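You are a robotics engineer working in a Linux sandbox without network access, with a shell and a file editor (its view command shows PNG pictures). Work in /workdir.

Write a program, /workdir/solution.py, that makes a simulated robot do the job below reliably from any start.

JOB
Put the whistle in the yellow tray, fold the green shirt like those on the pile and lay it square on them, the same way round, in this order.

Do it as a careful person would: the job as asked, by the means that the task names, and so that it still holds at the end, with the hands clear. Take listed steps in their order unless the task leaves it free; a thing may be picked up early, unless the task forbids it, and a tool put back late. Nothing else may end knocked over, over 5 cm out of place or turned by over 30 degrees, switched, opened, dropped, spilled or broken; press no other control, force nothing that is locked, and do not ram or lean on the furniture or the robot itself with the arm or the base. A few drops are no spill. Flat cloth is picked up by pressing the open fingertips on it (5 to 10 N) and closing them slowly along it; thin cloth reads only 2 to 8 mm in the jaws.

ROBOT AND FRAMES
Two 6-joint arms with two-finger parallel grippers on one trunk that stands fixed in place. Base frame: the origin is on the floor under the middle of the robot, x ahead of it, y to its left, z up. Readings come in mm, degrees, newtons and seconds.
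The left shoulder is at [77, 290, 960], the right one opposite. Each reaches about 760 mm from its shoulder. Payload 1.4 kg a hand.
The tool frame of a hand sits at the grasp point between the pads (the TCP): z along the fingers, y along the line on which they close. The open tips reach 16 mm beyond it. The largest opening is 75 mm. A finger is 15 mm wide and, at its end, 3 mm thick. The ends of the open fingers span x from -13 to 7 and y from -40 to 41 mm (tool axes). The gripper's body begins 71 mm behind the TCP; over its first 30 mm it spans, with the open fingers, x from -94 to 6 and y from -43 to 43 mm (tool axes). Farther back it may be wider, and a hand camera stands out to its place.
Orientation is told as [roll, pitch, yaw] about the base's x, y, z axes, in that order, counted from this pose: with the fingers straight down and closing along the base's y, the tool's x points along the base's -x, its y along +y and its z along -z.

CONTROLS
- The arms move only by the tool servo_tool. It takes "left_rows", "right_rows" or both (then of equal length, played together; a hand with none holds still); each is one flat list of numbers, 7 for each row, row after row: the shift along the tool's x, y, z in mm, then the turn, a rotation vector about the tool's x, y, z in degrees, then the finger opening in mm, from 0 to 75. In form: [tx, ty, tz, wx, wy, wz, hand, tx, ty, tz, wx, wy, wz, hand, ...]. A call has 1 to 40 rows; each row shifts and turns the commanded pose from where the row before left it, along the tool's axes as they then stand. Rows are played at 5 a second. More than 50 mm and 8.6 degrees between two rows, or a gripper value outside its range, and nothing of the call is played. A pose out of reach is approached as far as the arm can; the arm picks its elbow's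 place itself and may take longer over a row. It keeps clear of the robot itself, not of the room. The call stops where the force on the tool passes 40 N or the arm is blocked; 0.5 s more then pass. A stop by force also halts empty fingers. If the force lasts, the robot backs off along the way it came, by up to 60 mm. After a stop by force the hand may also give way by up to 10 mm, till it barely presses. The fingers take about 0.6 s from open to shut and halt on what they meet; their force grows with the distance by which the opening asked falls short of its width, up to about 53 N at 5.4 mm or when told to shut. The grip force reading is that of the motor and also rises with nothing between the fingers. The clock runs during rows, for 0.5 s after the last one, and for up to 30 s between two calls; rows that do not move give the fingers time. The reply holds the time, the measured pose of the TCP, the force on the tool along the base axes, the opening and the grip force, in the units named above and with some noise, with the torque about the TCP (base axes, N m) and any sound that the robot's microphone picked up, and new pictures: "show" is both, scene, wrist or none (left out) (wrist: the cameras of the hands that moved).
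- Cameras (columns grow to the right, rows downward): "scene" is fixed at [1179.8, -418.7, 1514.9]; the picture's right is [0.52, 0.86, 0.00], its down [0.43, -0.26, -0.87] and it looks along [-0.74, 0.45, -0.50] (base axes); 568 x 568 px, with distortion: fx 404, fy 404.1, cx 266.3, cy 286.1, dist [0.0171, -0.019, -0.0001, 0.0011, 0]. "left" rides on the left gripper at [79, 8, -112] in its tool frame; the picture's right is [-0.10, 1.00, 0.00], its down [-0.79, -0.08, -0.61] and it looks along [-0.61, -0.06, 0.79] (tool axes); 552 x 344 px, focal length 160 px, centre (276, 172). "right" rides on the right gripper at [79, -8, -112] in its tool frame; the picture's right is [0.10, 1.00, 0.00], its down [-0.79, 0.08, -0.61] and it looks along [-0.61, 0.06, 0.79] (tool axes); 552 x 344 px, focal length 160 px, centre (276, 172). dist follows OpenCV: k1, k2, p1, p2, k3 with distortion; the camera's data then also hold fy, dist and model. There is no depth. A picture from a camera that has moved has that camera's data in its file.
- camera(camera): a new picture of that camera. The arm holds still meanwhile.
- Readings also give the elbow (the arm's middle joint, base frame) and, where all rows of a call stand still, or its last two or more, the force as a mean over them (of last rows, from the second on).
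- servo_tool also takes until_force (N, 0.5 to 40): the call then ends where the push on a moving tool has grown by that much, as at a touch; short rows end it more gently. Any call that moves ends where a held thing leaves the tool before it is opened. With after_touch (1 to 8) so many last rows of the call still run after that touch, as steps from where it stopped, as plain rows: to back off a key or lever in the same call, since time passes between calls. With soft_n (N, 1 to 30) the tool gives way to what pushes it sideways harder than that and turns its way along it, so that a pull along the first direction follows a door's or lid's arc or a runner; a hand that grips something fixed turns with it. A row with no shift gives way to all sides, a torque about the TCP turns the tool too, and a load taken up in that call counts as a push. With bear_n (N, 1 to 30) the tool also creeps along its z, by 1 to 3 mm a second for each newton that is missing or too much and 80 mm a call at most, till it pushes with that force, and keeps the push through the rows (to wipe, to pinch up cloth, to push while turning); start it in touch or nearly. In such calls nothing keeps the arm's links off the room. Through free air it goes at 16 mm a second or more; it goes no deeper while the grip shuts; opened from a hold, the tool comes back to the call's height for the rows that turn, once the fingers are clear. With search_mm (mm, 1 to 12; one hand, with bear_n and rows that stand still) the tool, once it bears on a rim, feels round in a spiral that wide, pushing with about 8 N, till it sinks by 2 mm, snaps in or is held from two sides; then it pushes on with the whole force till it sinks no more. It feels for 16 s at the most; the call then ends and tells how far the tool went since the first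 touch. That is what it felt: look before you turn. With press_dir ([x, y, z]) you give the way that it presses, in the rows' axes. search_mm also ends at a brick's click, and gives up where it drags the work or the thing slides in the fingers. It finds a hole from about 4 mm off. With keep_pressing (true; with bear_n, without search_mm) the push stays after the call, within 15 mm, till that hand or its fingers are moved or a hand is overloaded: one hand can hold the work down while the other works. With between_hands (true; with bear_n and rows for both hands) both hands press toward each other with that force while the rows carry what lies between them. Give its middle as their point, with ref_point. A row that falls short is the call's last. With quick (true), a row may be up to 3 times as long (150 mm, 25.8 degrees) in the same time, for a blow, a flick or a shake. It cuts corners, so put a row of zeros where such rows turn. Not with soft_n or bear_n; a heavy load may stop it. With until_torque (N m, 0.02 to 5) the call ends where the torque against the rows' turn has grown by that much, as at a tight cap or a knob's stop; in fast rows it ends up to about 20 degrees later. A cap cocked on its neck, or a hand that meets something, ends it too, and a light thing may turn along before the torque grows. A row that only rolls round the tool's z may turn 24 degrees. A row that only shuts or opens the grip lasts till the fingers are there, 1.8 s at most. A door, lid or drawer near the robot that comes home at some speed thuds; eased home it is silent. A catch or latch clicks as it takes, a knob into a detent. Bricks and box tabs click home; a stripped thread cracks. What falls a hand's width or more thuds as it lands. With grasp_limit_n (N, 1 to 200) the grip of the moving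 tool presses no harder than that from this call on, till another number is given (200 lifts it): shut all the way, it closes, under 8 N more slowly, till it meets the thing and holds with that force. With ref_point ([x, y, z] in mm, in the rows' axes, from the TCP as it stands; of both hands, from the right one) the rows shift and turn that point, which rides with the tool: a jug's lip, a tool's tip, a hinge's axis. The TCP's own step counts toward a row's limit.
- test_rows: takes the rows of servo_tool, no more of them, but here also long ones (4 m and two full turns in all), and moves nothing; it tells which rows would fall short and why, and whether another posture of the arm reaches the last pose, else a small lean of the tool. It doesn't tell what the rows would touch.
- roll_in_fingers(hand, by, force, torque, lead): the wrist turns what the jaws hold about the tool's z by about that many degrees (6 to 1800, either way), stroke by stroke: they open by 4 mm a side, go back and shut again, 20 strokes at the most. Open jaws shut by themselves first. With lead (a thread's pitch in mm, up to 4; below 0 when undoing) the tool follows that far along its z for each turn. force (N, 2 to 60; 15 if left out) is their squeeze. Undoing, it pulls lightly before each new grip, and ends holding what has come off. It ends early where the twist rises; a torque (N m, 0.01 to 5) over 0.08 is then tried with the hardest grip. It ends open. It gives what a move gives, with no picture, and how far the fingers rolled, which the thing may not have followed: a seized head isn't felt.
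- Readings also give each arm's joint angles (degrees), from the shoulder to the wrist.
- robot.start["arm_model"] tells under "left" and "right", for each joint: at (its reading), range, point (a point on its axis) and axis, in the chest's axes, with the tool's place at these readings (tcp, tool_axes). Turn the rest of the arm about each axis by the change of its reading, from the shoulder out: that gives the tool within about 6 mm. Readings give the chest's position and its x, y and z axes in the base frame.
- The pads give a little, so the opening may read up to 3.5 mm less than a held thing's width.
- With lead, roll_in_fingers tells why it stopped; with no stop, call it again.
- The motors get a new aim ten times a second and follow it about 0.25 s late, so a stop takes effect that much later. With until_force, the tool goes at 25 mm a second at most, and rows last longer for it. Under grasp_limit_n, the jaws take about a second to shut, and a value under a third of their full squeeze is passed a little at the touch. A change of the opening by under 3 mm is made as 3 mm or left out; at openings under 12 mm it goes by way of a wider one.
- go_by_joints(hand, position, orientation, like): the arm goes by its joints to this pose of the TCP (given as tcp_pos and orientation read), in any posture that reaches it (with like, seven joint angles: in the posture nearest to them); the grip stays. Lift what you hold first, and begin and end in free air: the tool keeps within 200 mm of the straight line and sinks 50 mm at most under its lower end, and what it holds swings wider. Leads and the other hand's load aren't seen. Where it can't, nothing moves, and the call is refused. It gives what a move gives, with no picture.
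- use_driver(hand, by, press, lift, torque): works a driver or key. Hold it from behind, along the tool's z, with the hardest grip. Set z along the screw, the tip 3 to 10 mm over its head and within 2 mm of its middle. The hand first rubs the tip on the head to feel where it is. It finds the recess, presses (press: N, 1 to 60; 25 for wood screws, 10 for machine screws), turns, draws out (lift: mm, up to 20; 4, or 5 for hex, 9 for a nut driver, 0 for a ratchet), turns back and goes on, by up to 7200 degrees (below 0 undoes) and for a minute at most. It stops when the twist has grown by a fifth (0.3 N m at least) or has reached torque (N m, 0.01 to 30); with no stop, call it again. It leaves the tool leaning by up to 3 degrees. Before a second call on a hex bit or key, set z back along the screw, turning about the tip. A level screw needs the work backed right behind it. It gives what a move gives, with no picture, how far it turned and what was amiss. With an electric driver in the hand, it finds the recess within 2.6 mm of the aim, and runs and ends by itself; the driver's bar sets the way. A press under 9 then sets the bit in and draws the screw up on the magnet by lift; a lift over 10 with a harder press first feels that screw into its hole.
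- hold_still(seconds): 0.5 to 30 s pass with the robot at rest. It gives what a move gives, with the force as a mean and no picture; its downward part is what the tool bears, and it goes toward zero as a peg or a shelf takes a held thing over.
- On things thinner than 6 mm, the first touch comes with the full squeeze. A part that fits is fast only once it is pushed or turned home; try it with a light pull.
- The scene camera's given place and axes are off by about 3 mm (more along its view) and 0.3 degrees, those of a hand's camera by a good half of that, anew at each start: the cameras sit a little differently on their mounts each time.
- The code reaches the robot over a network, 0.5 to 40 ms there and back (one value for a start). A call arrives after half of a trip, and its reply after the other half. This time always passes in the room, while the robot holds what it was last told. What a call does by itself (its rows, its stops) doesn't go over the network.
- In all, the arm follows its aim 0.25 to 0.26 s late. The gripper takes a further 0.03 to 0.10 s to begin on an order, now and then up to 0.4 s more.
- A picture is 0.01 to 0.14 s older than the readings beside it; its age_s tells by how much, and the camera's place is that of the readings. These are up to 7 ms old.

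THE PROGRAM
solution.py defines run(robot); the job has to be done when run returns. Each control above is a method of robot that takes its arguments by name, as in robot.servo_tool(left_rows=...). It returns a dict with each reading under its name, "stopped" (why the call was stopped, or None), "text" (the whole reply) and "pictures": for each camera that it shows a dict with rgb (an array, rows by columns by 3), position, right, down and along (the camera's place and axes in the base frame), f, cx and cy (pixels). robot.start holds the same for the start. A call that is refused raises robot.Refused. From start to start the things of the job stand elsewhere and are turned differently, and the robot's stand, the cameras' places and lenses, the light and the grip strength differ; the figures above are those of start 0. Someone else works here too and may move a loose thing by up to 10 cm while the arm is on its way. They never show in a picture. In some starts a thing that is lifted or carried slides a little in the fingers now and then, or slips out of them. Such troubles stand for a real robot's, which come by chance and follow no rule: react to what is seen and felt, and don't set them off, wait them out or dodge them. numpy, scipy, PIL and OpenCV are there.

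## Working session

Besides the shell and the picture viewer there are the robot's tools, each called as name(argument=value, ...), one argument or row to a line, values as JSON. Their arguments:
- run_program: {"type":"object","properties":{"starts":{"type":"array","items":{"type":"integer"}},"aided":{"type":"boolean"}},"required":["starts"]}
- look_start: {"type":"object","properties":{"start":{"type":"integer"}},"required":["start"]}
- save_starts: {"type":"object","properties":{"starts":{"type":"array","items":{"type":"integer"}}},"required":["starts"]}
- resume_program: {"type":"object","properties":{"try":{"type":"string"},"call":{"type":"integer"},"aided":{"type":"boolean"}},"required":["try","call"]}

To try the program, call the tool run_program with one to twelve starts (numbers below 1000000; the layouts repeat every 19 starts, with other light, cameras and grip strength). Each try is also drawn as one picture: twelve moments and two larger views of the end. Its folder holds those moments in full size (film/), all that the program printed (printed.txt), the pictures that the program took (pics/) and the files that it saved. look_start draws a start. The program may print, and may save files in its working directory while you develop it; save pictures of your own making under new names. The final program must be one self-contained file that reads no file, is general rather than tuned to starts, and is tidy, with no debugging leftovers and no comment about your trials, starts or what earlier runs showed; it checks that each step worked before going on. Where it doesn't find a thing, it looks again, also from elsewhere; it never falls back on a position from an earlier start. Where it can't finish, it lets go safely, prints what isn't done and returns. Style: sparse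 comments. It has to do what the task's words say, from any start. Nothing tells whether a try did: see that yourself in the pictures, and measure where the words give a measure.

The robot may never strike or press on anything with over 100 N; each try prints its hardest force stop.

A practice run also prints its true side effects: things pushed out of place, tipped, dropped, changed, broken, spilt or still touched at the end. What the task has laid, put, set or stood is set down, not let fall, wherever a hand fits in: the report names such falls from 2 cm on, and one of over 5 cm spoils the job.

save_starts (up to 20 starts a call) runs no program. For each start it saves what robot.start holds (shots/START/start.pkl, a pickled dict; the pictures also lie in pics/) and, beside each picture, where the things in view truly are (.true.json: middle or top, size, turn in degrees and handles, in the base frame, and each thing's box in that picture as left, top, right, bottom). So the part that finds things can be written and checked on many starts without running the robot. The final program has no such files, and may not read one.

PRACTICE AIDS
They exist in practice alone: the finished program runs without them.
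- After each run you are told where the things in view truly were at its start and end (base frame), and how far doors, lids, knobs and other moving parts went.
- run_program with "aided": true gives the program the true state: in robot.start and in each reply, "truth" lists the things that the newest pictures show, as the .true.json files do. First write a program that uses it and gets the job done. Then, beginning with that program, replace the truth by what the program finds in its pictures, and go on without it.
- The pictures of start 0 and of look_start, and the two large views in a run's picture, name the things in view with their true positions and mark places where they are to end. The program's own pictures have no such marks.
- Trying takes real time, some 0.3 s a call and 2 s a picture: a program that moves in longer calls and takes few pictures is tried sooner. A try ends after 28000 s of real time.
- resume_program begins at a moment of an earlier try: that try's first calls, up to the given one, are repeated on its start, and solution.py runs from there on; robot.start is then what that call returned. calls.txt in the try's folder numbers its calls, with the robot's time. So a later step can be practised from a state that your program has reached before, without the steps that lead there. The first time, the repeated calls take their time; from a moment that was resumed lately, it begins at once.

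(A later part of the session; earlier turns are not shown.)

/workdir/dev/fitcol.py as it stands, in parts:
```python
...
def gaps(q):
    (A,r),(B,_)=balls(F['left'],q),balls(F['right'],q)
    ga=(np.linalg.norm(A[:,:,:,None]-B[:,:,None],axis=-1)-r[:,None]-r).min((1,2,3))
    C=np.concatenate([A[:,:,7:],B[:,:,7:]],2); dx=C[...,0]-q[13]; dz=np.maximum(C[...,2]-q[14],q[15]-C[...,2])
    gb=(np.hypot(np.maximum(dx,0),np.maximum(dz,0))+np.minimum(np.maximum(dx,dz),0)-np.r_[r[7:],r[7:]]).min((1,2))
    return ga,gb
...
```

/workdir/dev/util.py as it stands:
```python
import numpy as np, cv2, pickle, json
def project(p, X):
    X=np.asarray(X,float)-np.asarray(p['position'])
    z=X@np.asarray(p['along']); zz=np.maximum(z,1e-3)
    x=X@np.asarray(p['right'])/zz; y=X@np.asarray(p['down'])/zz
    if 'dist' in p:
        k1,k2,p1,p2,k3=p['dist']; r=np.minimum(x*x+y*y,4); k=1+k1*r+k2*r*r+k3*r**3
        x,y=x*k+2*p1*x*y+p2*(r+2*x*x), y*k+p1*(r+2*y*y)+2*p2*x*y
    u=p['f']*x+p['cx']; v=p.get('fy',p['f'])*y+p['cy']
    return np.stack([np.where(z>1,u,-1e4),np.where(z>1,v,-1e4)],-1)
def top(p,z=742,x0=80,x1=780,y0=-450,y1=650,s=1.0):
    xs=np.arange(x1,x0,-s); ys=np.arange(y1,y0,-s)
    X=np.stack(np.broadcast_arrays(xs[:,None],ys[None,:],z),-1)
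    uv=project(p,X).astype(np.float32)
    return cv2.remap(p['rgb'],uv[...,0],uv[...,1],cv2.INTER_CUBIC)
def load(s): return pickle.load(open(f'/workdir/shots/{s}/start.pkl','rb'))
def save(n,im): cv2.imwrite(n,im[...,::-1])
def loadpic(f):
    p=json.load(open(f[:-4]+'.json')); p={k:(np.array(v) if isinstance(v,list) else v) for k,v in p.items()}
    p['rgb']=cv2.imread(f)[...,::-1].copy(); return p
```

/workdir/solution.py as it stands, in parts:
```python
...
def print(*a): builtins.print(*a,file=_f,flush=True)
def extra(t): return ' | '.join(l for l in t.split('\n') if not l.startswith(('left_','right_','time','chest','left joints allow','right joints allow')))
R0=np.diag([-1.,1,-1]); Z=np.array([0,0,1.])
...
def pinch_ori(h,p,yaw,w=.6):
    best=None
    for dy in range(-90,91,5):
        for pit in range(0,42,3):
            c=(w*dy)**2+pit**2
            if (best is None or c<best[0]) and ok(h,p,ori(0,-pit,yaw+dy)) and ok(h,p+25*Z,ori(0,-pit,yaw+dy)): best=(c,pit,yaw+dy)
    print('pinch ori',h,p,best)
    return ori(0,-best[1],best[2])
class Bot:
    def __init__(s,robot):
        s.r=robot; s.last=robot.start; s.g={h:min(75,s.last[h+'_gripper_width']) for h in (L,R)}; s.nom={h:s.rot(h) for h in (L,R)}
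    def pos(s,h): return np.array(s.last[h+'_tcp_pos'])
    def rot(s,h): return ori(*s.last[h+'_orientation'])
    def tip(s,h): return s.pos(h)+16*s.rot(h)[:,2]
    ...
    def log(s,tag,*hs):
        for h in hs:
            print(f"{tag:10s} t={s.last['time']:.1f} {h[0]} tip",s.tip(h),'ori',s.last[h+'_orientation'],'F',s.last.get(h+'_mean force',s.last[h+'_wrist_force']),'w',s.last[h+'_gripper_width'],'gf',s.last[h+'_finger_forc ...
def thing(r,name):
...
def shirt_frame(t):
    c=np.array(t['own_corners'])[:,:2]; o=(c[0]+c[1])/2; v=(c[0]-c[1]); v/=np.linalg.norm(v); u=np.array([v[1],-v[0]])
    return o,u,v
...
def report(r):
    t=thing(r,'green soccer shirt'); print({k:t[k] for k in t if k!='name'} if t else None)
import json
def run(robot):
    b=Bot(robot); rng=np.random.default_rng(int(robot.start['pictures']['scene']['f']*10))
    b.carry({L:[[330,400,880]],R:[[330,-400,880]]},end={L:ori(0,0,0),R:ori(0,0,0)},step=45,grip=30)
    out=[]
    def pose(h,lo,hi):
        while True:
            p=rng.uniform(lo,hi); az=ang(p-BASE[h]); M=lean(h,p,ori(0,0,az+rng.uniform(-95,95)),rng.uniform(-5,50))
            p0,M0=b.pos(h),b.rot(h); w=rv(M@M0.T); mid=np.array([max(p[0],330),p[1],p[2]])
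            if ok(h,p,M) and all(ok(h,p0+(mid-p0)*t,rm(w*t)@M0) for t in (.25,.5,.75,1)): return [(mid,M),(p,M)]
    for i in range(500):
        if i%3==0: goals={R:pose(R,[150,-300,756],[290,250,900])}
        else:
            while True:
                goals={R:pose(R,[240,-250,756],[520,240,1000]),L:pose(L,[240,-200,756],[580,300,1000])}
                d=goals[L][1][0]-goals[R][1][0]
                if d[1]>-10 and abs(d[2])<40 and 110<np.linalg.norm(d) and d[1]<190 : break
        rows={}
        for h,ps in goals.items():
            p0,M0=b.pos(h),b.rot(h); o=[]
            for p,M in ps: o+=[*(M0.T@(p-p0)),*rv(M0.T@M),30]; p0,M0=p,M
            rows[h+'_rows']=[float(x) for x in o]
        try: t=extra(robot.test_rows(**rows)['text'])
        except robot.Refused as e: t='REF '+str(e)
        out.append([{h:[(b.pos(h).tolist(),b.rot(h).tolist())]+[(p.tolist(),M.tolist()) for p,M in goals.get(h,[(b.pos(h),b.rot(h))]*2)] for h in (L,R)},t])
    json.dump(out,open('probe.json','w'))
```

```bash
cd /workdir/dev
cat > base.py <<'E'
import numpy as np, cv2, time, builtins
from scipy.spatial.transform import Rotation as Rot
from scipy import ndimage
np.set_printoptions(precision=1,suppress=True,linewidth=160)
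_f=open('log.txt','w')
def print(*a): builtins.print(*a,file=_f,flush=True)
def extra(t): return ' | '.join(l for l in t.split('\n') if not l.startswith(('left_','right_','time','chest','left joints allow','right joints allow','stops so','pictures')))
L,R='left','right'
R0=np.diag([-1.,1,-1]); Z=np.array([0,0,1.])
def ori(r,p,y): return Rot.from_euler('xyz',[r,p,y],degrees=True).as_matrix()@R0
def eul(M): return Rot.from_matrix(M@R0).as_euler('xyz',degrees=True)
def rv(M): return Rot.from_matrix(M).as_rotvec(degrees=True)
def rm(w): return Rot.from_rotvec(w,degrees=True).as_matrix()
def wrap(a): return (a+180)%360-180
def dot(a,b): return (a*b).sum(-1)
def unit(a): return a/np.linalg.norm(a,axis=-1,keepdims=True)
BASE={L:np.array([60,300.,960]),R:np.array([60,-300.,960])}
RADII=np.array([48,48,48,37,37,37,37,53,44,33,32,14,14,14,14,26,10,12,17.])
def posture(h,tip,M):
    x,y,z=M[...,0],M[...,1],M[...,2]; p=tip-16*z
    W=p-166.3*z-44*x; e=unit((W-BASE[h])*[1,1,0]); n=np.cross(Z,e)
    l=unit(z-dot(z,n)[...,None]*n); k=np.cross(l,n); P=W-74*l; S=BASE[h]+20*e
    D=np.linalg.norm(P-S,axis=-1); v=unit(P-S); a=(264**2+D*D-252.3**2)/(2*D)
    E=S+a[...,None]*v+np.sqrt(np.maximum(264**2-a*a,0))[...,None]*np.cross(v,n)
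    f=unit(P-E); up=np.cross(f,n)
    j4=np.degrees(np.arctan2(-dot(l,up),dot(l,f)))-13.8
    j6=np.degrees(np.arctan2(dot(y,k),-dot(x,k)))
    E2=E+42*up; B=p-88*z-44*x
    C=[S+(E-S)*t for t in (.5,.75,1)]+[E2+(P-E2)*t for t in (.1,.3,.5,.7)]+[P,W,W+63*k,W+45*z]
    C+=[B+s*y+t*x for s in (-21,21) for t in (-32,32)]+[p-50*z-10*x,p,p+79*x-112*z,p+25*x-112*z]
    C=np.stack(C,-2); H=C[...,7:,:]
    bar=(np.hypot(np.maximum(H[...,0]-170,0),np.maximum(H[...,2]-864,0))-RADII[7:]).min(-1)
    t=np.clip(dot(C[...,-2,:]-S,unit(E-S)),-60,264); own=np.linalg.norm(C[...,-2,:]-S-t[...,None]*unit(E-S),axis=-1)-70
    low=C[...,-2,2]-12-755
    over=np.stack([D-505,150-D,abs(j4)-83,(abs(j6)-112),8-bar,-own,-low],-1)
    return C,30*np.maximum(over,0).sum(-1)
def crowding(A,B):
    d2=(A*A).sum(-1)[:,None,:,None]+(B*B).sum(-1)[None,:,None,:]-2*np.einsum('aik,bjk->abij',A,B,optimize=True)
    return (np.sqrt(np.maximum(d2,0))-RADII[:,None]-RADII).min((2,3))
LEANS=np.arange(-24,85,4.)
def pinch_oris(at,yaw,other,w=.5):
    c={}
    for h in (L,R):
        if h not in at: c[h]=(None,other[h][None],np.zeros(1)); continue
        g=np.array([(dy,pit) for dy in range(-90,91,8) for pit in range(-12,43,4)]); g[:,0]+=2
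        M=Rot.from_euler('xyz',np.c_[0*g[:,0],-g[:,1],yaw[h]+g[:,0]],degrees=True).as_matrix()@R0
        C,bad=posture(h,at[h],M); cost=bad+posture(h,at[h]+25*Z,M)[1]+((w*g[:,0])**2+g[:,1]**2)/20
        k=np.argsort(cost)[:120]; c[h]=(M[k],C[k],cost[k])
    gap=crowding(c[L][1],c[R][1]); cost=c[L][2][:,None]+c[R][2]+10*np.maximum(0,25-gap)
    i=dict(zip((L,R),np.unravel_index(cost.argmin(),cost.shape)))
    print('pinch ori',{h:(at[h],eul(c[h][0][i[h]])) for h in at},'cost %.0f gap %.0f'%(cost.min(),gap[i[L],i[R]]))
    return {h:c[h][0][i[h]] for h in at}
class Bot:
    def __init__(s,robot):
        s.r=robot; s.last=robot.start; s.g={h:min(75,s.last[h+'_gripper_width']) for h in (L,R)}; s.yaw={h:s.last[h+'_orientation'][2] for h in (L,R)}
    def pos(s,h): return np.array(s.last[h+'_tcp_pos'])
    def rot(s,h): return ori(*s.last[h+'_orientation'])
    def tip(s,h): return s.pos(h)+16*s.rot(h)[:,2]
    def play(s,paths,show=None,**kw):
        N=len(next(iter(paths.values())))
        cur={h:(s.pos(h),s.rot(h)) for h in paths}
        rows={h:[] for h in paths}
        for i in range(N):
            n=max(int(np.ceil(max(np.linalg.norm(paths[h][i][0]-cur[h][0])/48,np.linalg.norm(rv(cur[h][1].T@paths[h][i][1]))/8,1e-6))) for h in paths)
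            for h in paths:
                p,M,g=paths[h][i]; w=rv(cur[h][1].T@M)/n; d=(p-cur[h][0])/n; Q=cur[h][1]
                for _ in range(n):
                    rows[h].append([*(Q.T@d),*w,g]); Q=Q@rm(w)
                cur[h]=(p,M); s.g[h]=g
        N=len(rows[h])
        for i in range(0,N,40):
            k=dict(kw)
            if show and i+40>=N: k['show']=show
            s.last=s.r.servo_tool(**{h+'_rows':[float(v) for r in rows[h][i:i+40] for v in r] for h in rows},**k)
            if extra(s.last['text']): print('TEXT',extra(s.last['text']))
            if s.last['stopped']: break
        return s.last
    def carry(s,way,yaw=None,end=None,grip=None,step=25,**kw):
        s.yaw.update(yaw or {}); end=end or {}
        for h in end: s.yaw[h]=eul(end[h])[2]
        K=len(next(iter(way.values())))
        pts={h:np.array([s.tip(h)]+[np.array(p,float) for p in way.get(h,[s.tip(h)]*K)]) for h in (L,R)}
        seg=np.max([np.linalg.norm(np.diff(P,axis=0),axis=1) for P in pts.values()],axis=0)
        ts=np.concatenate([i+np.arange(1,n+1)/n for i,n in enumerate(np.maximum(1,np.ceil(seg/step)).astype(int))]); n=len(ts)
        X,M,C,cost={},{},{},{}
        for h,P in pts.items():
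            X[h]=np.stack([np.interp(ts,np.arange(len(P)),P[:,k]) for k in range(3)],1)
            M0=s.rot(h); M1=end.get(h,ori(0,0,s.yaw[h])) if h in way else M0
            ramp=np.minimum(1,np.arange(1,n+1)/(n if h not in end else max(1,(ts<=max(1,K-1)).sum())))
            Ms=rm(ramp[:,None]*rv(M1@M0.T))@M0
            ax=unit(np.cross(X[h]-BASE[h],Z))
            M[h]=rm((ax[:,None]*LEANS[:,None]).reshape(-1,3)).reshape(n,-1,3,3)@Ms[:,None]
            C[h],bad=posture(h,X[h][:,None],M[h]); cost[h]=bad+LEANS**2/50
            if h not in way: cost[h]=np.tile(1e6*abs(LEANS),(n,1))
            if h in end: cost[h][-1]+=1e3*abs(LEANS)
        acc=1e6*(abs(LEANS)[:,None]+abs(LEANS)); hist=[]; gaps=[]
        for i in range(n):
            gaps.append(crowding(C[L][i],C[R][i]))
            acc=ndimage.minimum_filter(acc,5,mode='nearest')+cost[L][i][:,None]+cost[R][i]+10*np.maximum(0,22-gaps[-1]); hist.append(acc)
        k=np.array(np.unravel_index(acc.argmin(),acc.shape)); ks=[k]
        for a in hist[-2::-1]:
            lo=np.maximum(k-2,0); w=a[lo[0]:k[0]+3,lo[1]:k[1]+3]; k=lo+np.unravel_index(w.argmin(),w.shape); ks.append(k)
        ks=np.array(ks[::-1]); paths={}; worst={}
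        for j,h in enumerate((L,R)):
            if h not in way: continue
            g=s.g[h] if grip is None else grip
            Ms=M[h][np.arange(n),ks[:,j]]; worst[h]=posture(h,X[h],Ms)[1].max()/30
            paths[h]=[(x-16*m[:,2],m,g) for x,m in zip(X[h],Ms)]
        gap=min(g[tuple(k)] for g,k in zip(gaps,ks))
        if gap<15 or max(worst.values())>3: print('  plan gap %.0f'%gap,{h:round(v) for h,v in worst.items()},{h:pts[h][-1] for h in way})
        return s.play(paths,**kw)
    def fingers(s,hs,gs,**kw):
        s.last=s.r.servo_tool(**{h+'_rows':[float(v) for g in gs for v in (0,0,0,0,0,0,g)] for h in hs},**kw)
        for h in hs: s.g[h]=gs[-1]
        if extra(s.last['text']): print('TEXT',extra(s.last['text']))
    def pinch(s,at,yaw,opening=30,z=742,force=7,w=.5):
        P={h:np.array([*p,z]) for h,p in at.items()}
        M=pinch_oris(P,yaw,{h:posture(h,s.tip(h),s.rot(h))[0] for h in (L,R)},w)
        s.carry({h:[p+100*Z,p+40*Z] for h,p in P.items()},end=M,grip=opening,step=40)
        s.carry({h:[p+8*Z] for h,p in P.items()},end=M,step=15)
        for h in at:
            for t in range(3):
                d=[float(v) for v in s.rot(h).T@-Z]
                s.fingers([h],[opening]*9,bear_n=force,press_dir=d); s.log('bear',h)
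                s.fingers([h],list(np.arange(opening-6,11,-6.))+[0],bear_n=force,press_dir=d)
                s.fingers([h],[0]); s.log('pinched',h)
                if s.last[h+'_gripper_width']>1: break
                s.carry({h:[P[h]+15*Z,P[h]+15*Z,P[h]+8*Z]},end={h:M[h]},grip=opening)
    def release(s,hs,opening=22,away=None):
        s.log('release',*hs)
        s.fingers(hs,[opening,opening])
        s.carry({h:[s.tip(h)+15*Z+(away or {}).get(h,0),s.tip(h)+80*Z+(away or {}).get(h,0)] for h in hs},step=20)
    def park(s,**kw):
        s.carry({L:[[300,430,930]],R:[[300,-400,930]]},yaw={L:0,R:0},step=48,**kw)
    def log(s,tag,*hs):
        for h in hs:
            print(f"{tag:8s} t={s.last['time']:.0f} {h[0]} tip",s.tip(h).round(),'ori',np.round(s.last[h+'_orientation']),'F',np.round(s.last.get(h+'_mean force',s.last[h+'_wrist_force'])),'w',s.last[h+'_gripper_width'])
def thing(r,name):
    return next((t for t in r['truth'] if t['name']==name),None)
def shirt_frame(t):
    c=np.array(t['own_corners'])[:,:2]; o=(c[0]+c[1])/2; v=(c[0]-c[1]); v/=np.linalg.norm(v); u=np.array([v[1],-v[0]])
    return o,u,v
def ang(u): return np.degrees(np.arctan2(u[1],u[0]))
def dirn(a): return np.array([np.cos(np.radians(a)),np.sin(np.radians(a))])
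def report(r):
    t=thing(r,'green soccer shirt'); print('TRUTH',{k:np.round(t[k],2).tolist() for k in ('own_corners','neck','top_z','lies_open')} if t else None); return t
def way(*ps): return {h:[p[h] for p in ps] for h in ps[0]}
E
cat > e5.py <<'E'
T=742
def run(robot):
    t0=time.time()
    b=Bot(robot); f=robot.start['pictures']['scene']['f']
    V={404.0:'U',503.9:'Z',578.6:'F',406.0:'F'}[f]
    o,u,v=shirt_frame(thing(robot.start,'green soccer shirt'))
    pile=thing(robot.start,'folded red soccer shirt'); pc=np.array(pile['centre'][:2]); pa=pile['yaw']+90; pu=dirn(pa)
    U={R:18,L:352}; a0=ang(u)
    b.pinch({h:o+u*U[h]-90*v for h in U},{L:a0,R:a0})
    yh=max(pc[1]+125,-60)
    def pair(c,a,z,d): return {L:[*(c+d/2*dirn(a)),z],R:[*(c-d/2*dirn(a)),z]}
    def line(x,z): return pair(np.array([x,yh+185]),90,T+z,334)
    c0=o+185*u-90*v; c1=np.array([400,yh+185])
    y0={h:b.yaw[h] for h in U}
    b.carry(way(pair(c0,a0,T+40,334),pair(c0+(c1-c0)*.2,a0+20,T+130,334),pair(c0+(c1-c0)*.5,a0+45,T+240,334),pair(c0+(c1-c0)*.75,a0+70,T+320,334),line(400,345)),yaw={L:90,R:min(y0[R]+90,120)},show='scene'); b.log('up',L,R)
    def mid(c,a,z,d=150): return pair(c,a+90,z,d)
    if V=='U':
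        b.carry(way(line(230,340),line(260,290),line(350,200)),step=20,show='scene')
        b.carry(way(line(420,120),line(490,50)),step=15,show='scene')
        b.carry(way(line(530,35),line(550,8)),step=15)
        b.release([L,R]); b.park(show='scene'); t=report(b.last)
        b.pinch({h:np.array([365,yh+U[h]]) for h in U},{L:90,R:90})
        b.carry(way(line(400,70),line(480,150)),step=15,show='scene'); b.log('up',L,R)
        b.carry(way(line(440,115),line(370,50)),step=15,show='scene')
        b.carry(way(line(300,35),line(260,8)),step=15)
        xs=350
    elif V=='Z':
        b.carry(way(line(440,335),line(400,300),line(330,230),line(255,170)),step=15,show='scene')
        b.carry(way(line(300,130),line(380,55)),step=15,show='scene')
        b.carry(way(line(420,35),line(445,8)),step=15)
        xs=355
    else:
        b.carry(way(line(540,340),line(500,290),line(400,190)),step=20,show='scene')
        b.carry(way(line(290,80),line(235,8)),step=15,show='scene')
        b.release([L,R]); b.park(show='scene'); t=report(b.last)
        c=np.array(t['own_corners'])[:,:2]; xf=(c[0][0]+c[3][0]-140-60)/2
        P={R:c[0]+[-14,16],L:c[3]+[-22,-28]}
        b.pinch(P,{L:0,R:0})
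        def arc(k): return {h:[xf+(p[0]-xf)*np.cos(np.radians(k)),p[1],T+8+.8*(p[0]-xf)*np.sin(np.radians(k))] for h,p in P.items()}
        b.carry(way(*[arc(k) for k in (15,40,65,90)]),step=15,show='scene')
        b.carry(way(*[arc(k) for k in (115,140,160,175)]),step=15,show='scene')
        xs=xf-88
    b.release([L,R]); b.park(show='scene'); t=report(b.last)
    if V!='F':
        ym=yh+198
        b.pinch({R:np.array([xs+75,ym]),L:np.array([xs-75,ym])},{L:0,R:0},w=.1)
        c0=np.array([xs,ym]); y0=dict(b.yaw)
        b.carry(way(mid(c0,90,T+60),mid(c0,90,T+150)),step=15,show='scene')
        b.carry(way(mid(c0+[20,-30],70,T+220),mid(c0+[40,-100],40,T+260),mid(pc+pu*130+[0,80],pa,781+220),mid(pc+pu*130,pa,781+215)),yaw={h:np.clip(y0[h]-90,-70,70) for h in U},step=20,show='scene'); b.log('up',L,R)
        b.carry(way(mid(pc+pu*80,pa,781+175),mid(pc-pu*30,pa,781+70),mid(pc-pu*90,pa,781+15)),step=15,show='scene')
    else:
        yh=(t['own_corners'][0][1]+t['own_corners'][1][1])/2
        b.pinch({L:np.array([xs+72,yh+16]),R:np.array([xs-72,yh+16])},{L:-90,R:90})
        def hem(y,z): return pair(np.array([xs,y]),0,T+z,144)
        b.carry(way(hem(yh,60),hem(yh-60,120),hem(yh-70,170)),step=15,show='scene')
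        b.carry(way(hem(yh+30,170),hem(yh+120,130),hem(yh+200,60),hem(yh+230,18)),step=15,show='scene')
    b.release([L,R]); b.park(show='scene'); report(b.last)
    print('wall',time.time()-t0)
E
cat > fake.py <<'E'
import sys,json,pickle,numpy as np,os
os.makedirs('/tmp/fake',exist_ok=True); src=open('/workdir/solution.py').read(); os.chdir('/tmp/fake')
ns={}; exec(src,ns); ori,eul,rm=ns['ori'],ns['eul'],ns['rm']
class Fake:
    class Refused(Exception): pass
    def __init__(s,n):
        s.start=pickle.load(open(f'/workdir/shots/{n}/start.pkl','rb')); s.start['truth']=json.load(open(f'/workdir/shots/{n}/pics/000_scene.true.json'))['things']; s.st=dict(s.start,text='')
    def servo_tool(s,**k):
        s.st=dict(s.st); n=0
        for h in('left','right'):
            if h+'_rows' not in k: continue
            r=np.reshape(k[h+'_rows'],(-1,7)); n=len(r); assert n<=40
            p=np.array(s.st[h+'_tcp_pos']); M=ori(*s.st[h+'_orientation'])
            for x in r:
                assert np.linalg.norm(x[:3])<=50 and np.linalg.norm(x[3:6])<=8.6
                p=p+M@x[:3]; M=M@rm(x[3:6])
            s.st[h+'_tcp_pos']=list(p); s.st[h+'_orientation']=list(eul(M)); s.st[h+'_gripper_width']=max(3,r[-1,6])
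        s.st['time']+=.5+.2*n
        return s.st
for n in sys.argv[1:]:
    ns['print']('=== start',n); ns['run'](Fake(n))
E
cat base.py e5.py > ../solution.py; time python3 fake.py 0 5 18 3; grep -E "===|plan|pinch ori" /tmp/fake/log.txt | sed 's/array//g'
```

```text
=== start 0
pinch ori {'right': (([221.6, 160.9, 742. ]), ([ -0. ,  12. , -20.4])), 'left': (([554.6, 135.4, 742. ]), ([  0. , -16. ,  -4.4]))} cost 23 gap 27
  plan gap 10 {'left': 0, 'right': 0} {'right': ([221.6, 160.9, 782. ]), 'left': ([554.6, 135.4, 782. ])}
pinch ori {'right': (([365.,  -4., 742.]), ([ 0.,  0., 90.])), 'left': (([365., 330., 742.]), ([ 0.,  0., 90.]))} cost 0 gap 133
pinch ori {'right': (([425., 176., 742.]), ([  0., -28.,  64.])), 'left': (([275., 176., 742.]), ([-0.,  4., 88.]))} cost 46 gap 28
=== start 5
pinch ori {'right': (([212. , 106.2, 742. ]), ([  0.,  12., -17.])), 'left': (([546. , 100.7, 742. ]), ([  0., -12.,  -1.]))} cost 29 gap 31
pinch ori {'right': (([430, 138, 742]), ([  0., -24.,  72.])), 'left': (([280, 138, 742]), ([-0.,  8., 80.]))} cost 38 gap 26
=== start 18
pinch ori {'right': (([249.6,  47. , 742. ]), ([ 0.,  8., 16.])), 'left': (([570.7, 139.2, 742. ]), ([  0., -16.,  16.]))} cost 16 gap 59
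pinch ori {'right': (([152., 289., 742.]), ([  0., -32.,  48.])), 'left': (([416., 406., 742.]), ([0., 0., 0.]))} cost 2120 gap 39
  plan gap 7 {'left': 0, 'right': 34} {'right': ([152., 289., 782.]), 'left': ([416., 406., 782.])}
  plan gap 23 {'left': 0, 'right': 34} {'right': ([152., 289., 750.]), 'left': ([416., 406., 750.])}
  plan gap 35 {'left': 0, 'right': 40} {'right': ([202., 289., 710.]), 'left': ([202. , 406. , 921.2])}
  plan gap 87 {'left': 34, 'right': 21} {'right': ([251.8, 289. , 746.5]), 'left': ([-11.2, 406. , 764.9])}
  plan gap 65 {'left': 34, 'right': 9} {'left': ([-11.2, 406. , 844.9]), 'right': ([251.8, 289. , 826.5])}
  plan gap 89 {'left': 15, 'right': 0} {'left': ([300., 430., 930.]), 'right': ([ 300., -400.,  930.])}
pinch ori {'left': (([186. , 144.5, 742. ]), ([ -0.,  12., -34.])), 'right': (([ 42. , 144.5, 742. ]), ([ 0., -4., 90.]))} cost 2247 gap 26
  plan gap 10 {'left': 0, 'right': 34} {'left': ([186. , 144.5, 782. ]), 'right': ([ 42. , 144.5, 782. ])}
  plan gap 22 {'left': 1, 'right': 34} {'left': ([186. , 144.5, 750. ]), 'right': ([ 42. , 144.5, 750. ])}
  plan gap 23 {'left': 0, 'right': 34} {'left': ([186. ,  58.5, 912. ]), 'right': ([ 42. ,  58.5, 912. ])}
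  plan gap 9 {'left': 0, 'right': 34} {'left': ([186. , 358.5, 760. ]), 'right': ([ 42. , 358.5, 760. ])}
  plan gap -9 {'left': 0, 'right': 35} {'left': ([186. , 358.5, 840. ]), 'right': ([ 42. , 358.5, 840. ])}
  plan gap 12 {'left': 0, 'right': 18} {'left': ([300., 430., 930.]), 'right': ([ 300., -400.,  930.])}
=== start 3
pinch ori {'right': (([264.3, 116.3, 742. ]), ([ 0. ,  0. , 22.4])), 'left': (([587.8, 199.4, 742. ]), ([  0. , -16. ,  14.4]))} cost 14 gap 29
pinch ori {'right': (([173., 361., 742.]), ([  0., -40.,  88.])), 'left': (([441., 470., 742.]), ([  0., -12.,   0.]))} cost 3092 gap 27
  plan gap -3 {'left': 0, 'right': 50} {'right': ([173., 361., 782.]), 'left': ([441., 470., 782.])}
  plan gap 21 {'left': 0, 'right': 48} {'right': ([173., 361., 750.]), 'left': ([441., 470., 750.])}
  plan gap 35 {'left': 0, 'right': 59} {'right': ([225. , 361. , 708.4]), 'left': ([225. , 470. , 922.8])}
  plan gap 102 {'left': 34, 'right': 56} {'right': ([276.8, 361. , 746.4]), 'left': ([  9.8, 470. , 765.1])}
  plan gap 73 {'left': 34, 'right': 46} {'left': ([  9.8, 470. , 845.1]), 'right': ([276.8, 361. , 826.4])}
  plan gap 88 {'left': 16, 'right': 0} {'left': ([300., 430., 930.]), 'right': ([ 300., -400.,  930.])}
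pinch ori {'left': (([209., 215., 742.]), ([  0.,   4., -74.])), 'right': (([ 65., 215., 742.]), ([  0., -20.,  90.]))} cost 2064 gap 34
  plan gap 20 {'left': 0, 'right': 34} {'left': ([209., 215., 782.]), 'right': ([ 65., 215., 782.])}
  plan gap 24 {'left': 0, 'right': 34} {'left': ([209., 215., 750.]), 'right': ([ 65., 215., 750.])}
  plan gap 19 {'left': 0, 'right': 34} {'left': ([209., 129., 912.]), 'right': ([ 65., 129., 912.])}
  plan gap 18 {'left': 0, 'right': 51} {'left': ([209., 429., 760.]), 'right': ([ 65., 429., 760.])}
  plan gap -49 {'left': 0, 'right': 100} {'left': ([209., 429., 840.]), 'right': ([ 65., 429., 840.])}
  plan gap -27 {'left': 0, 'right': 32} {'left': ([300., 430., 930.]), 'right': ([ 300., -400.,  930.])}
real	0m7.165s
user	0m10.808s
sys	0m2.824s
```

run_program(
  starts=[0,5,18],
  aided=true,
)

```text
start 0: the program ran to its end; ended at 138 s after 43 calls; force stops 0; side effects: none; picture: runs/007_start0/film.png
truly, at the start (base frame, mm): whistle middle [573.0, -120.0, 749.0], turned -167.0 degrees; tray top [574.0, -224.0, 744.0], turned -87.0 degrees; green soccer shirt middle [415.0, 237.0, 742.0], its own corners (two of the hem, then the upper outer ends) [[222.0, 402.0, 742.0], [199.0, 102.0, 742.0], [498.0, 0.0, 743.0], [533.0, 459.0, 743.0]], the middle of its top edge [594.0, 223.0, 742.0], 100% lying open; folded red soccer shirt middle [301.0, -147.0, 770.0], turned -85.0 degrees; folded blue soccer shirt middle [308.0, -152.0, 750.0], turned -87.0 degrees; yellow tray middle [574.0, -224.0, 753.0], turned -87.0 degrees
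truly, at the end (base frame, mm): whistle middle [573.0, -120.0, 749.0], turned -167.0 degrees; tray top [574.0, -224.0, 744.0], turned -87.0 degrees; green soccer shirt middle [282.0, -169.0, 787.0], its own corners (two of the hem, then the upper outer ends) [[350.0, -87.0, 783.0], [292.0, -240.0, 755.0], [345.0, -246.0, 745.0], [336.0, -70.0, 790.0]], the middle of its top edge [395.0, -162.0, 782.0], 40% lying open; folded red soccer shirt middle [301.0, -147.0, 770.0], turned -85.0 degrees; folded blue soccer shirt middle [308.0, -152.0, 750.0], turned -87.0 degrees; bar drawing middle [310.0, 780.0, 876.0], its own corners [[188.0, 907.0, 876.0], [217.0, 630.0, 877.0], [432.0, 653.0, 876.0], [403.0, 930.0, 876.0]], 100% lying open; yellow tray middle [574.0, -224.0, 753.0], turned -87.0 degrees; bar unit top drawer middle [332.0, 780.0, 793.0], slid to 0.0 (shut 0.0, open 420.0)
truly, parts that move: orbital sander switch slides from 0 (shut) to 13 (open) mm: 0 at the start, 0 to 0 on the way, 0 at the end; sander pad turns from 0 (shut) to 360 (open) degrees: 0 at the start, 0 to 0 on the way, 0 at the end; bar unit top drawer slides from 0 (shut) to 420 (open) mm: 0 at the start, 0 to 0 on the way, 0 at the end

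start 5: the program ran to its end; ended at 97 s after 29 calls; force stops 0; side effects: none; picture: runs/007_start5/film.png
truly, at the start (base frame, mm): whistle middle [586.0, -102.0, 749.0], turned -101.0 degrees; tray top [552.0, -244.0, 744.0], turned -86.0 degrees; green soccer shirt middle [401.0, 193.0, 742.0], its own corners (two of the hem, then the upper outer ends) [[198.0, 347.0, 742.0], [193.0, 46.0, 742.0], [498.0, -39.0, 743.0], [506.0, 421.0, 743.0]], the middle of its top edge [581.0, 190.0, 742.0], 100% lying open; folded red soccer shirt middle [299.0, -187.0, 770.0], turned -96.0 degrees; folded blue soccer shirt middle [304.0, -194.0, 750.0], turned -98.0 degrees; yellow tray middle [552.0, -244.0, 753.0], turned -86.0 degrees
truly, at the end (base frame, mm): whistle middle [586.0, -102.0, 749.0], turned -101.0 degrees; tray top [552.0, -244.0, 744.0], turned -86.0 degrees; green soccer shirt middle [326.0, -178.0, 787.0], its own corners (two of the hem, then the upper outer ends) [[404.0, -150.0, 771.0], [364.0, -269.0, 782.0], [368.0, -278.0, 776.0], [382.0, -98.0, 759.0]], the middle of its top edge [422.0, -190.0, 807.0], 39% lying open; folded red soccer shirt middle [299.0, -187.0, 770.0], turned -96.0 degrees; folded blue soccer shirt middle [304.0, -194.0, 750.0], turned -98.0 degrees; bar drawing middle [310.0, 730.0, 876.0], its own corners [[188.0, 857.0, 876.0], [217.0, 580.0, 877.0], [432.0, 603.0, 876.0], [403.0, 880.0, 876.0]], 100% lying open; bar unit top drawer middle [332.0, 730.0, 793.0], slid to 0.0 (shut 0.0, open 420.0); yellow tray middle [552.0, -244.0, 753.0], turned -86.0 degrees; work gloves middle [576.0, 728.0, 889.0], turned -82.0 degrees; bar unit second drawer middle [329.0, 730.0, 653.0], slid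 to 0.0 (shut 0.0, open 420.0)
truly, parts that move: bar unit top drawer slides from 0 (shut) to 420 (open) mm: 0 at the start, 0 to 0 on the way, 0 at the end; bar unit second drawer slides from 0 (shut) to 420 (open) mm: 0 at the start, 0 to 0 on the way, 0 at the end

start 18: the program ran to its end; ended at 125 s after 58 calls; force stops 0; side effects: none; picture: runs/007_start18/film.png
truly, at the start (base frame, mm): whistle middle [634.0, -24.0, 749.0], turned 161.0 degrees; tray top [540.0, -261.0, 744.0], turned -92.0 degrees; green soccer shirt middle [404.0, 185.0, 742.0], its own corners (two of the hem, then the upper outer ends) [[166.0, 273.0, 742.0], [249.0, -16.0, 742.0], [565.0, -8.0, 743.0], [438.0, 434.0, 743.0]], the middle of its top edge [578.0, 235.0, 742.0], 100% lying open; folded red soccer shirt middle [313.0, -219.0, 770.0], turned -90.0 degrees; folded blue soccer shirt middle [319.0, -225.0, 750.0], turned -93.0 degrees; yellow tray middle [540.0, -261.0, 753.0], turned -92.0 degrees
truly, at the end (base frame, mm): whistle middle [634.0, -24.0, 749.0], turned 161.0 degrees; tray top [540.0, -261.0, 744.0], turned -92.0 degrees; green soccer shirt middle [271.0, 135.0, 753.0], its own corners (two of the hem, then the upper outer ends) [[277.0, -52.0, 760.0], [279.0, -48.0, 752.0], [256.0, 236.0, 751.0], [320.0, 209.0, 746.0]], the middle of its top edge [311.0, 307.0, 750.0], 30% lying open; folded red soccer shirt middle [313.0, -219.0, 770.0], turned -90.0 degrees; folded blue soccer shirt middle [319.0, -225.0, 750.0], turned -93.0 degrees; bar drawing middle [310.0, 730.0, 876.0], its own corners [[188.0, 857.0, 876.0], [217.0, 580.0, 877.0], [432.0, 603.0, 876.0], [403.0, 880.0, 876.0]], 100% lying open; bar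 unit top drawer middle [332.0, 730.0, 793.0], slid to 0.0 (shut 0.0, open 420.0); yellow tray middle [540.0, -261.0, 753.0], turned -92.0 degrees; work gloves middle [576.0, 728.0, 889.0], turned -82.0 degrees; bar unit second drawer middle [329.0, 730.0, 653.0], slid to 0.0 (shut 0.0, open 420.0)
truly, parts that move: sander pad turns from 0 (shut) to 360 (open) degrees: 0 at the start, 0 to 0 on the way, 0 at the end; orbital sander switch slides from 0 (shut) to 13 (open) mm: 0 at the start, 0 to 0 on the way, 0 at the end; bar unit top drawer slides from 0 (shut) to 420 (open) mm: 0 at the start, 0 to 0 on the way, 0 at the end; bar unit second drawer slides from 0 (shut) to 420 (open) mm: 0 at the start, 0 to 0 on the way, 0 at the end
```

```bash
cd /workdir/runs; for d in 007*; do echo $d; grep -vE "^(bear|pinch ori)" $d/log.txt | sed 's/array//g' | cut -c1-190; done; cd ../dev;  python3 sheet.py ../runs/007_start0 s
```

```text
007_start0
  plan gap 10 {'left': 0, 'right': 0} {'right': ([221.6, 160.9, 782. ]), 'left': ([554.6, 135.4, 782. ])}
pinched  t=16 r tip [218. 166. 748.] ori [  1.  14. -20.] F [ 2.  0. 10.] w 3.6
pinched  t=26 l tip [556. 135. 743.] ori [  0. -16.  -4.] F [-2.  1. 10.] w 4.0
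up       t=31 l tip [ 399.  330. 1080.] ori [-20.  -2.  90.] F [ 1. -1. -1.] w 4.0
up       t=31 r tip [ 395.    2. 1085.] ori [-18. -27.  75.] F [6. 6. 5.] w 3.2
release  t=42 l tip [551. 331. 749.] ori [ 0.  0. 90.] F [-8. -1.  2.] w 4.0
release  t=42 r tip [550.  -3. 753.] ori [-13. -16.  72.] F [-8. -4.  1.] w 3.2
TRUTH {'own_corners': [[317.0, -18.0, 742.0], [577.0, -2.0, 742.0], [450.0, 255.0, 741.0], [249.0, 290.0, 745.0]], 'neck': [482.0, 358.0, 742.0], 'top_z': 763.0, 'lies_open': 0.82}
pinched  t=67 r tip [367.  -7. 743.] ori [-1.  1. 90.] F [-0.  0. 10.] w 1.4
pinched  t=76 l tip [368. 327. 740.] ori [-1.  1. 90.] F [-1.  0. 10.] w 4.3
up       t=80 l tip [479. 330. 887.] ori [ 0. -0. 90.] F [-6. -1. -2.] w 4.0
up       t=80 r tip [479.  -3. 884.] ori [-9. -8. 91.] F [-10.  -6.  -1.] w 1.4
release  t=85 l tip [261. 330. 750.] ori [-0. -0. 90.] F [-0. -1.  3.] w 4.0
release  t=85 r tip [259.  -3. 748.] ori [ 0. -0. 90.] F [ 3.  2. -2.] w 1.4
TRUTH {'own_corners': [[310.0, -13.0, 742.0], [480.0, -24.0, 753.0], [441.0, 247.0, 741.0], [361.0, 296.0, 741.0]], 'neck': [369.0, 354.0, 742.0], 'top_z': 767.0, 'lies_open': 0.73}
pinched  t=108 r tip [429. 183. 750.] ori [ -0. -30.  64.] F [-4. -5. 10.] w 3.2
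pinched  t=113 l tip [280. 171. 742.] ori [-1.  5. 88.] F [-0.  2.  6.] w 1.8
up       t=122 l tip [423. -62. 993.] ori [-19. -20.   2.] F [ 7. -7.  3.] w 1.8
up       t=122 r tip [ 435. -211.  997.] ori [  6.  -7. -26.] F [3. 0. 0.] w 3.2
release  t=127 l tip [208. -80. 796.] ori [-0. -0. -2.] F [-3.  6.  1.] w 1.8
release  t=127 r tip [ 218. -226.  797.] ori [  0.   0. -26.] F [ 3. -1. -0.] w 3.2
TRUTH {'own_corners': [[350.0, -87.0, 783.0], [292.0, -240.0, 755.0], [345.0, -246.0, 745.0], [336.0, -70.0, 790.0]], 'neck': [395.0, -162.0, 782.0], 'top_z': 812.0, 'lies_open': 0.4}
wall 787.3199331760406
007_start18
pinched  t=14 r tip [245.  45. 742.] ori [ 0.  9. 16.] F [-0. -1.  8.] w 3.0
pinched  t=23 l tip [572. 140. 742.] ori [  0. -16.  16.] F [-1.  0. 10.] w 2.7
up       t=28 l tip [ 400.  291. 1080.] ori [-19.   0.  90.] F [ 2. -1.  0.] w 2.4
up       t=28 r tip [ 395.  -41. 1082.] ori [-24.  -9. 108.] F [-4. -4. -6.] w 2.8
release  t=37 l tip [236. 293. 750.] ori [-0.  0. 90.] F [ 0. -2.  2.] w 2.4
release  t=37 r tip [234. -41. 751.] ori [ -0.  -0. 106.] F [ 3.  4. -1.] w 2.7
TRUTH {'own_corners': [[431.0, -60.0, 742.0], [281.0, -50.0, 756.0], [364.0, 241.0, 749.0], [449.0, 227.0, 741.0]], 'neck': [306.0, 318.0, 742.0], 'top_z': 764.0, 'lies_open': 0.72}
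pinched  t=57 r tip [416. -40. 741.] ori [ 1.  1. -0.] F [ 2.  1. 10.] w 3.7
pinched  t=67 l tip [426. 198. 742.] ori [-0.  0.  0.] F [ 0.  0. 10.] w 3.9
release  t=72 l tip [254. 197. 758.] ori [-0. -0.  0.] F [1. 0. 2.] w 3.9
release  t=72 r tip [264. -44. 757.] ori [ 0. -0. -0.] F [1. 0. 1.] w 3.2
TRUTH {'own_corners': [[277.0, -52.0, 760.0], [279.0, -48.0, 752.0], [256.0, 236.0, 751.0], [320.0, 209.0, 746.0]], 'neck': [311.0, 307.0, 750.0], 'top_z': 786.0, 'lies_open': 0.3}
  plan gap 20 {'left': 1, 'right': 4} {'left': ([324., -34., 782.]), 'right': ([180., -34., 782.])}
TEXT right hand out of reach, approached as far as the arm can: row 25 (row 25: the arm would meet the robot's body; short by 17.0 mm and 2.0 degrees)
  plan gap 19 {'left': 0, 'right': 7} {'left': ([324., -34., 750.]), 'right': ([180., -34., 750.])}
TEXT right hand out of reach, approached as far as the arm can: row 1 (row 1: the arm would meet the robot's body; short by 10.0 mm and 0.0 degrees) | stopped in row 1 (right hand): the arm 
TEXT left hand out of reach, approached as far as the arm can: row 5 (row 5: the arm would meet the robot's body; short by 0.0 mm and 0.0 degrees) | the left forearm leant on something, up t
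TEXT left hand out of reach, approached as far as the arm can: row 1 (row 1: the arm would meet the robot's body; short by 0.0 mm and 0.0 degrees) | the left forearm leant on something, up t
TEXT the left forearm leant on something, up to 15 N
pinched  t=87 l tip [322. -38. 810.] ori [  0.   7. -66.] F [-1.  2.  6.] w 0.0
  plan gap -12 {'left': 0} {'left': ([324., -34., 750.])}
TEXT left hand out of reach, approached as far as the arm can: row 1 (row 1: the arm would meet the other arm; short by 18.0 mm and 4.0 degrees) | the left forearm leant on something, up to 
TEXT left hand out of reach, approached as far as the arm can: row 1 (row 1: the arm would meet the robot's body; short by 0.0 mm and 0.0 degrees) | the left forearm leant on something, up t
TEXT left hand out of reach, approached as far as the arm can: row 2 (row 2: the arm would meet the robot's body; short by 0.0 mm and 0.0 degrees) | the left forearm leant on something, up t
TEXT the left forearm leant on something, up to 14 N
pinched  t=91 l tip [323. -38. 808.] ori [  0.   7. -66.] F [1. 1. 5.] w 0.0
  plan gap -12 {'left': 0} {'left': ([324., -34., 750.])}
TEXT left hand out of reach, approached as far as the arm can: row 1 (row 1: the arm would meet the other arm; short by 17.0 mm and 4.0 degrees) | the left forearm leant on something, up to 
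TEXT left hand out of reach, approached as far as the arm can: row 1 (row 1: the arm would meet the robot's body; short by 0.0 mm and 0.0 degrees) | the left forearm leant on something, up t
TEXT left hand out of reach, approached as far as the arm can: row 2 (row 2: the arm would meet the robot's body; short by 0.0 mm and 0.0 degrees) | the left forearm leant on something, up t
TEXT the left forearm leant on something, up to 15 N
pinched  t=95 l tip [323. -38. 807.] ori [  0.   7. -66.] F [ 3. -4.  5.] w 0.0
  plan gap -11 {'left': 0} {'left': ([324., -34., 750.])}
TEXT left hand out of reach, approached as far as the arm can: row 1 (row 1: the arm would meet the other arm; short by 17.0 mm and 4.0 degrees) | the left forearm leant on something, up to 
TEXT right hand out of reach, approached as far as the arm can: row 1 (row 1: the arm would meet the robot's body; short by 0.0 mm and 0.0 degrees) | the right forearm leant on something, up
TEXT right hand out of reach, approached as far as the arm can: row 1 (row 1: the arm would meet the robot's body; short by 0.0 mm and 0.0 degrees) | the right forearm leant on something, up
pinched  t=98 r tip [176. -39. 828.] ori [ -1. -37. 131.] F [-2. -1.  0.] w 0.0
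  plan gap 5 {'right': 8} {'right': ([180., -34., 750.])}
TEXT right hand out of reach, approached as far as the arm can: row 2 (row 2: the arm would meet the robot's body; short by 24.0 mm and 4.0 degrees)
pinched  t=104 r tip [178. -37. 789.] ori [ -2. -37. 131.] F [ 0. -1.  1.] w 0.0
  plan gap 5 {'right': 8} {'right': ([180., -34., 750.])}
TEXT right hand out of reach, approached as far as the arm can: row 1 (row 1: the arm would meet the robot's body; short by 15.0 mm and 3.0 degrees)
pinched  t=109 r tip [179. -35. 781.] ori [ -2. -37. 131.] F [ 1. -2.  2.] w 0.0
  plan gap 5 {'right': 8} {'right': ([180., -34., 750.])}
TEXT the right forearm leant on something, up to 9 N
  plan gap 16 {'left': 0, 'right': 9} {'left': ([ 324., -120.,  912.]), 'right': ([ 180., -120.,  912.])}
TEXT the right forearm leant on something, up to 7 N
  plan gap 21 {'left': 0, 'right': 34} {'left': ([324., 180., 760.]), 'right': ([180., 180., 760.])}
TEXT right hand out of reach, approached as far as the arm can: row 16 (row 16: the arm would meet the robot's body; short by 10.0 mm and 0.0 degrees)
release  t=117 l tip [323.  89. 856.] ori [  2. -10. -66.] F [ 4. -2.  1.] w 30.0
release  t=117 r tip [181.  82. 862.] ori [ -2.   0. 131.] F [-0. -4.  0.] w 30.0
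TRUTH {'own_corners': [[277.0, -52.0, 760.0], [279.0, -48.0, 752.0], [256.0, 236.0, 751.0], [320.0, 209.0, 746.0]], 'neck': [311.0, 307.0, 750.0], 'top_z': 786.0, 'lies_open': 0.3}
wall 557.700305223465
007_start5
pinched  t=16 r tip [208. 108. 744.] ori [  0.  14. -17.] F [ 2.  0. 10.] w 2.4
pinched  t=25 l tip [548.  97. 744.] ori [ -1. -13.  -1.] F [ 4. -2. 10.] w 3.6
up       t=30 l tip [ 401.  292. 1081.] ori [-20.  -0.  90.] F [-4. -1. -5.] w 3.4
up       t=30 r tip [ 393.  -35. 1085.] ori [-19. -22.  77.] F [-6. -4. -7.] w 2.5
release  t=40 l tip [443. 291. 749.] ori [ 0.  0. 90.] F [-3. -1.  3.] w 3.5
release  t=40 r tip [445. -43. 750.] ori [ 0. -0. 73.] F [-8. -5.  1.] w 2.5
TRUTH {'own_corners': [[361.0, -34.0, 742.0], [387.0, -30.0, 742.0], [319.0, 260.0, 753.0], [396.0, 233.0, 741.0]], 'neck': [370.0, 322.0, 742.0], 'top_z': 773.0, 'lies_open': 0.53}
pinched  t=67 r tip [430. 147. 740.] ori [  0. -26.  72.] F [-1. -1. 10.] w 2.2
pinched  t=77 l tip [281. 135. 749.] ori [-1.  9. 80.] F [3. 1. 5.] w 2.4
up       t=86 l tip [ 434. -130.  999.] ori [-26. -28.  -3.] F [-4.  2. -2.] w 1.3
up       t=86 r tip [ 421. -271.  996.] ori [  5.  -8. -19.] F [6. 1. 2.] w 2.1
release  t=91 l tip [ 219. -106.  795.] ori [ -2.  -1. -10.] F [ 1. -5.  2.] w 1.3
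release  t=91 r tip [ 205. -249.  799.] ori [  2.  -0. -19.] F [ 5.  2. -0.] w 2.1
TRUTH {'own_corners': [[404.0, -150.0, 771.0], [364.0, -269.0, 782.0], [368.0, -278.0, 776.0], [382.0, -98.0, 759.0]], 'neck': [422.0, -190.0, 807.0], 'top_z': 819.0, 'lies_open': 0.39}
wall 566.1969952583313
```

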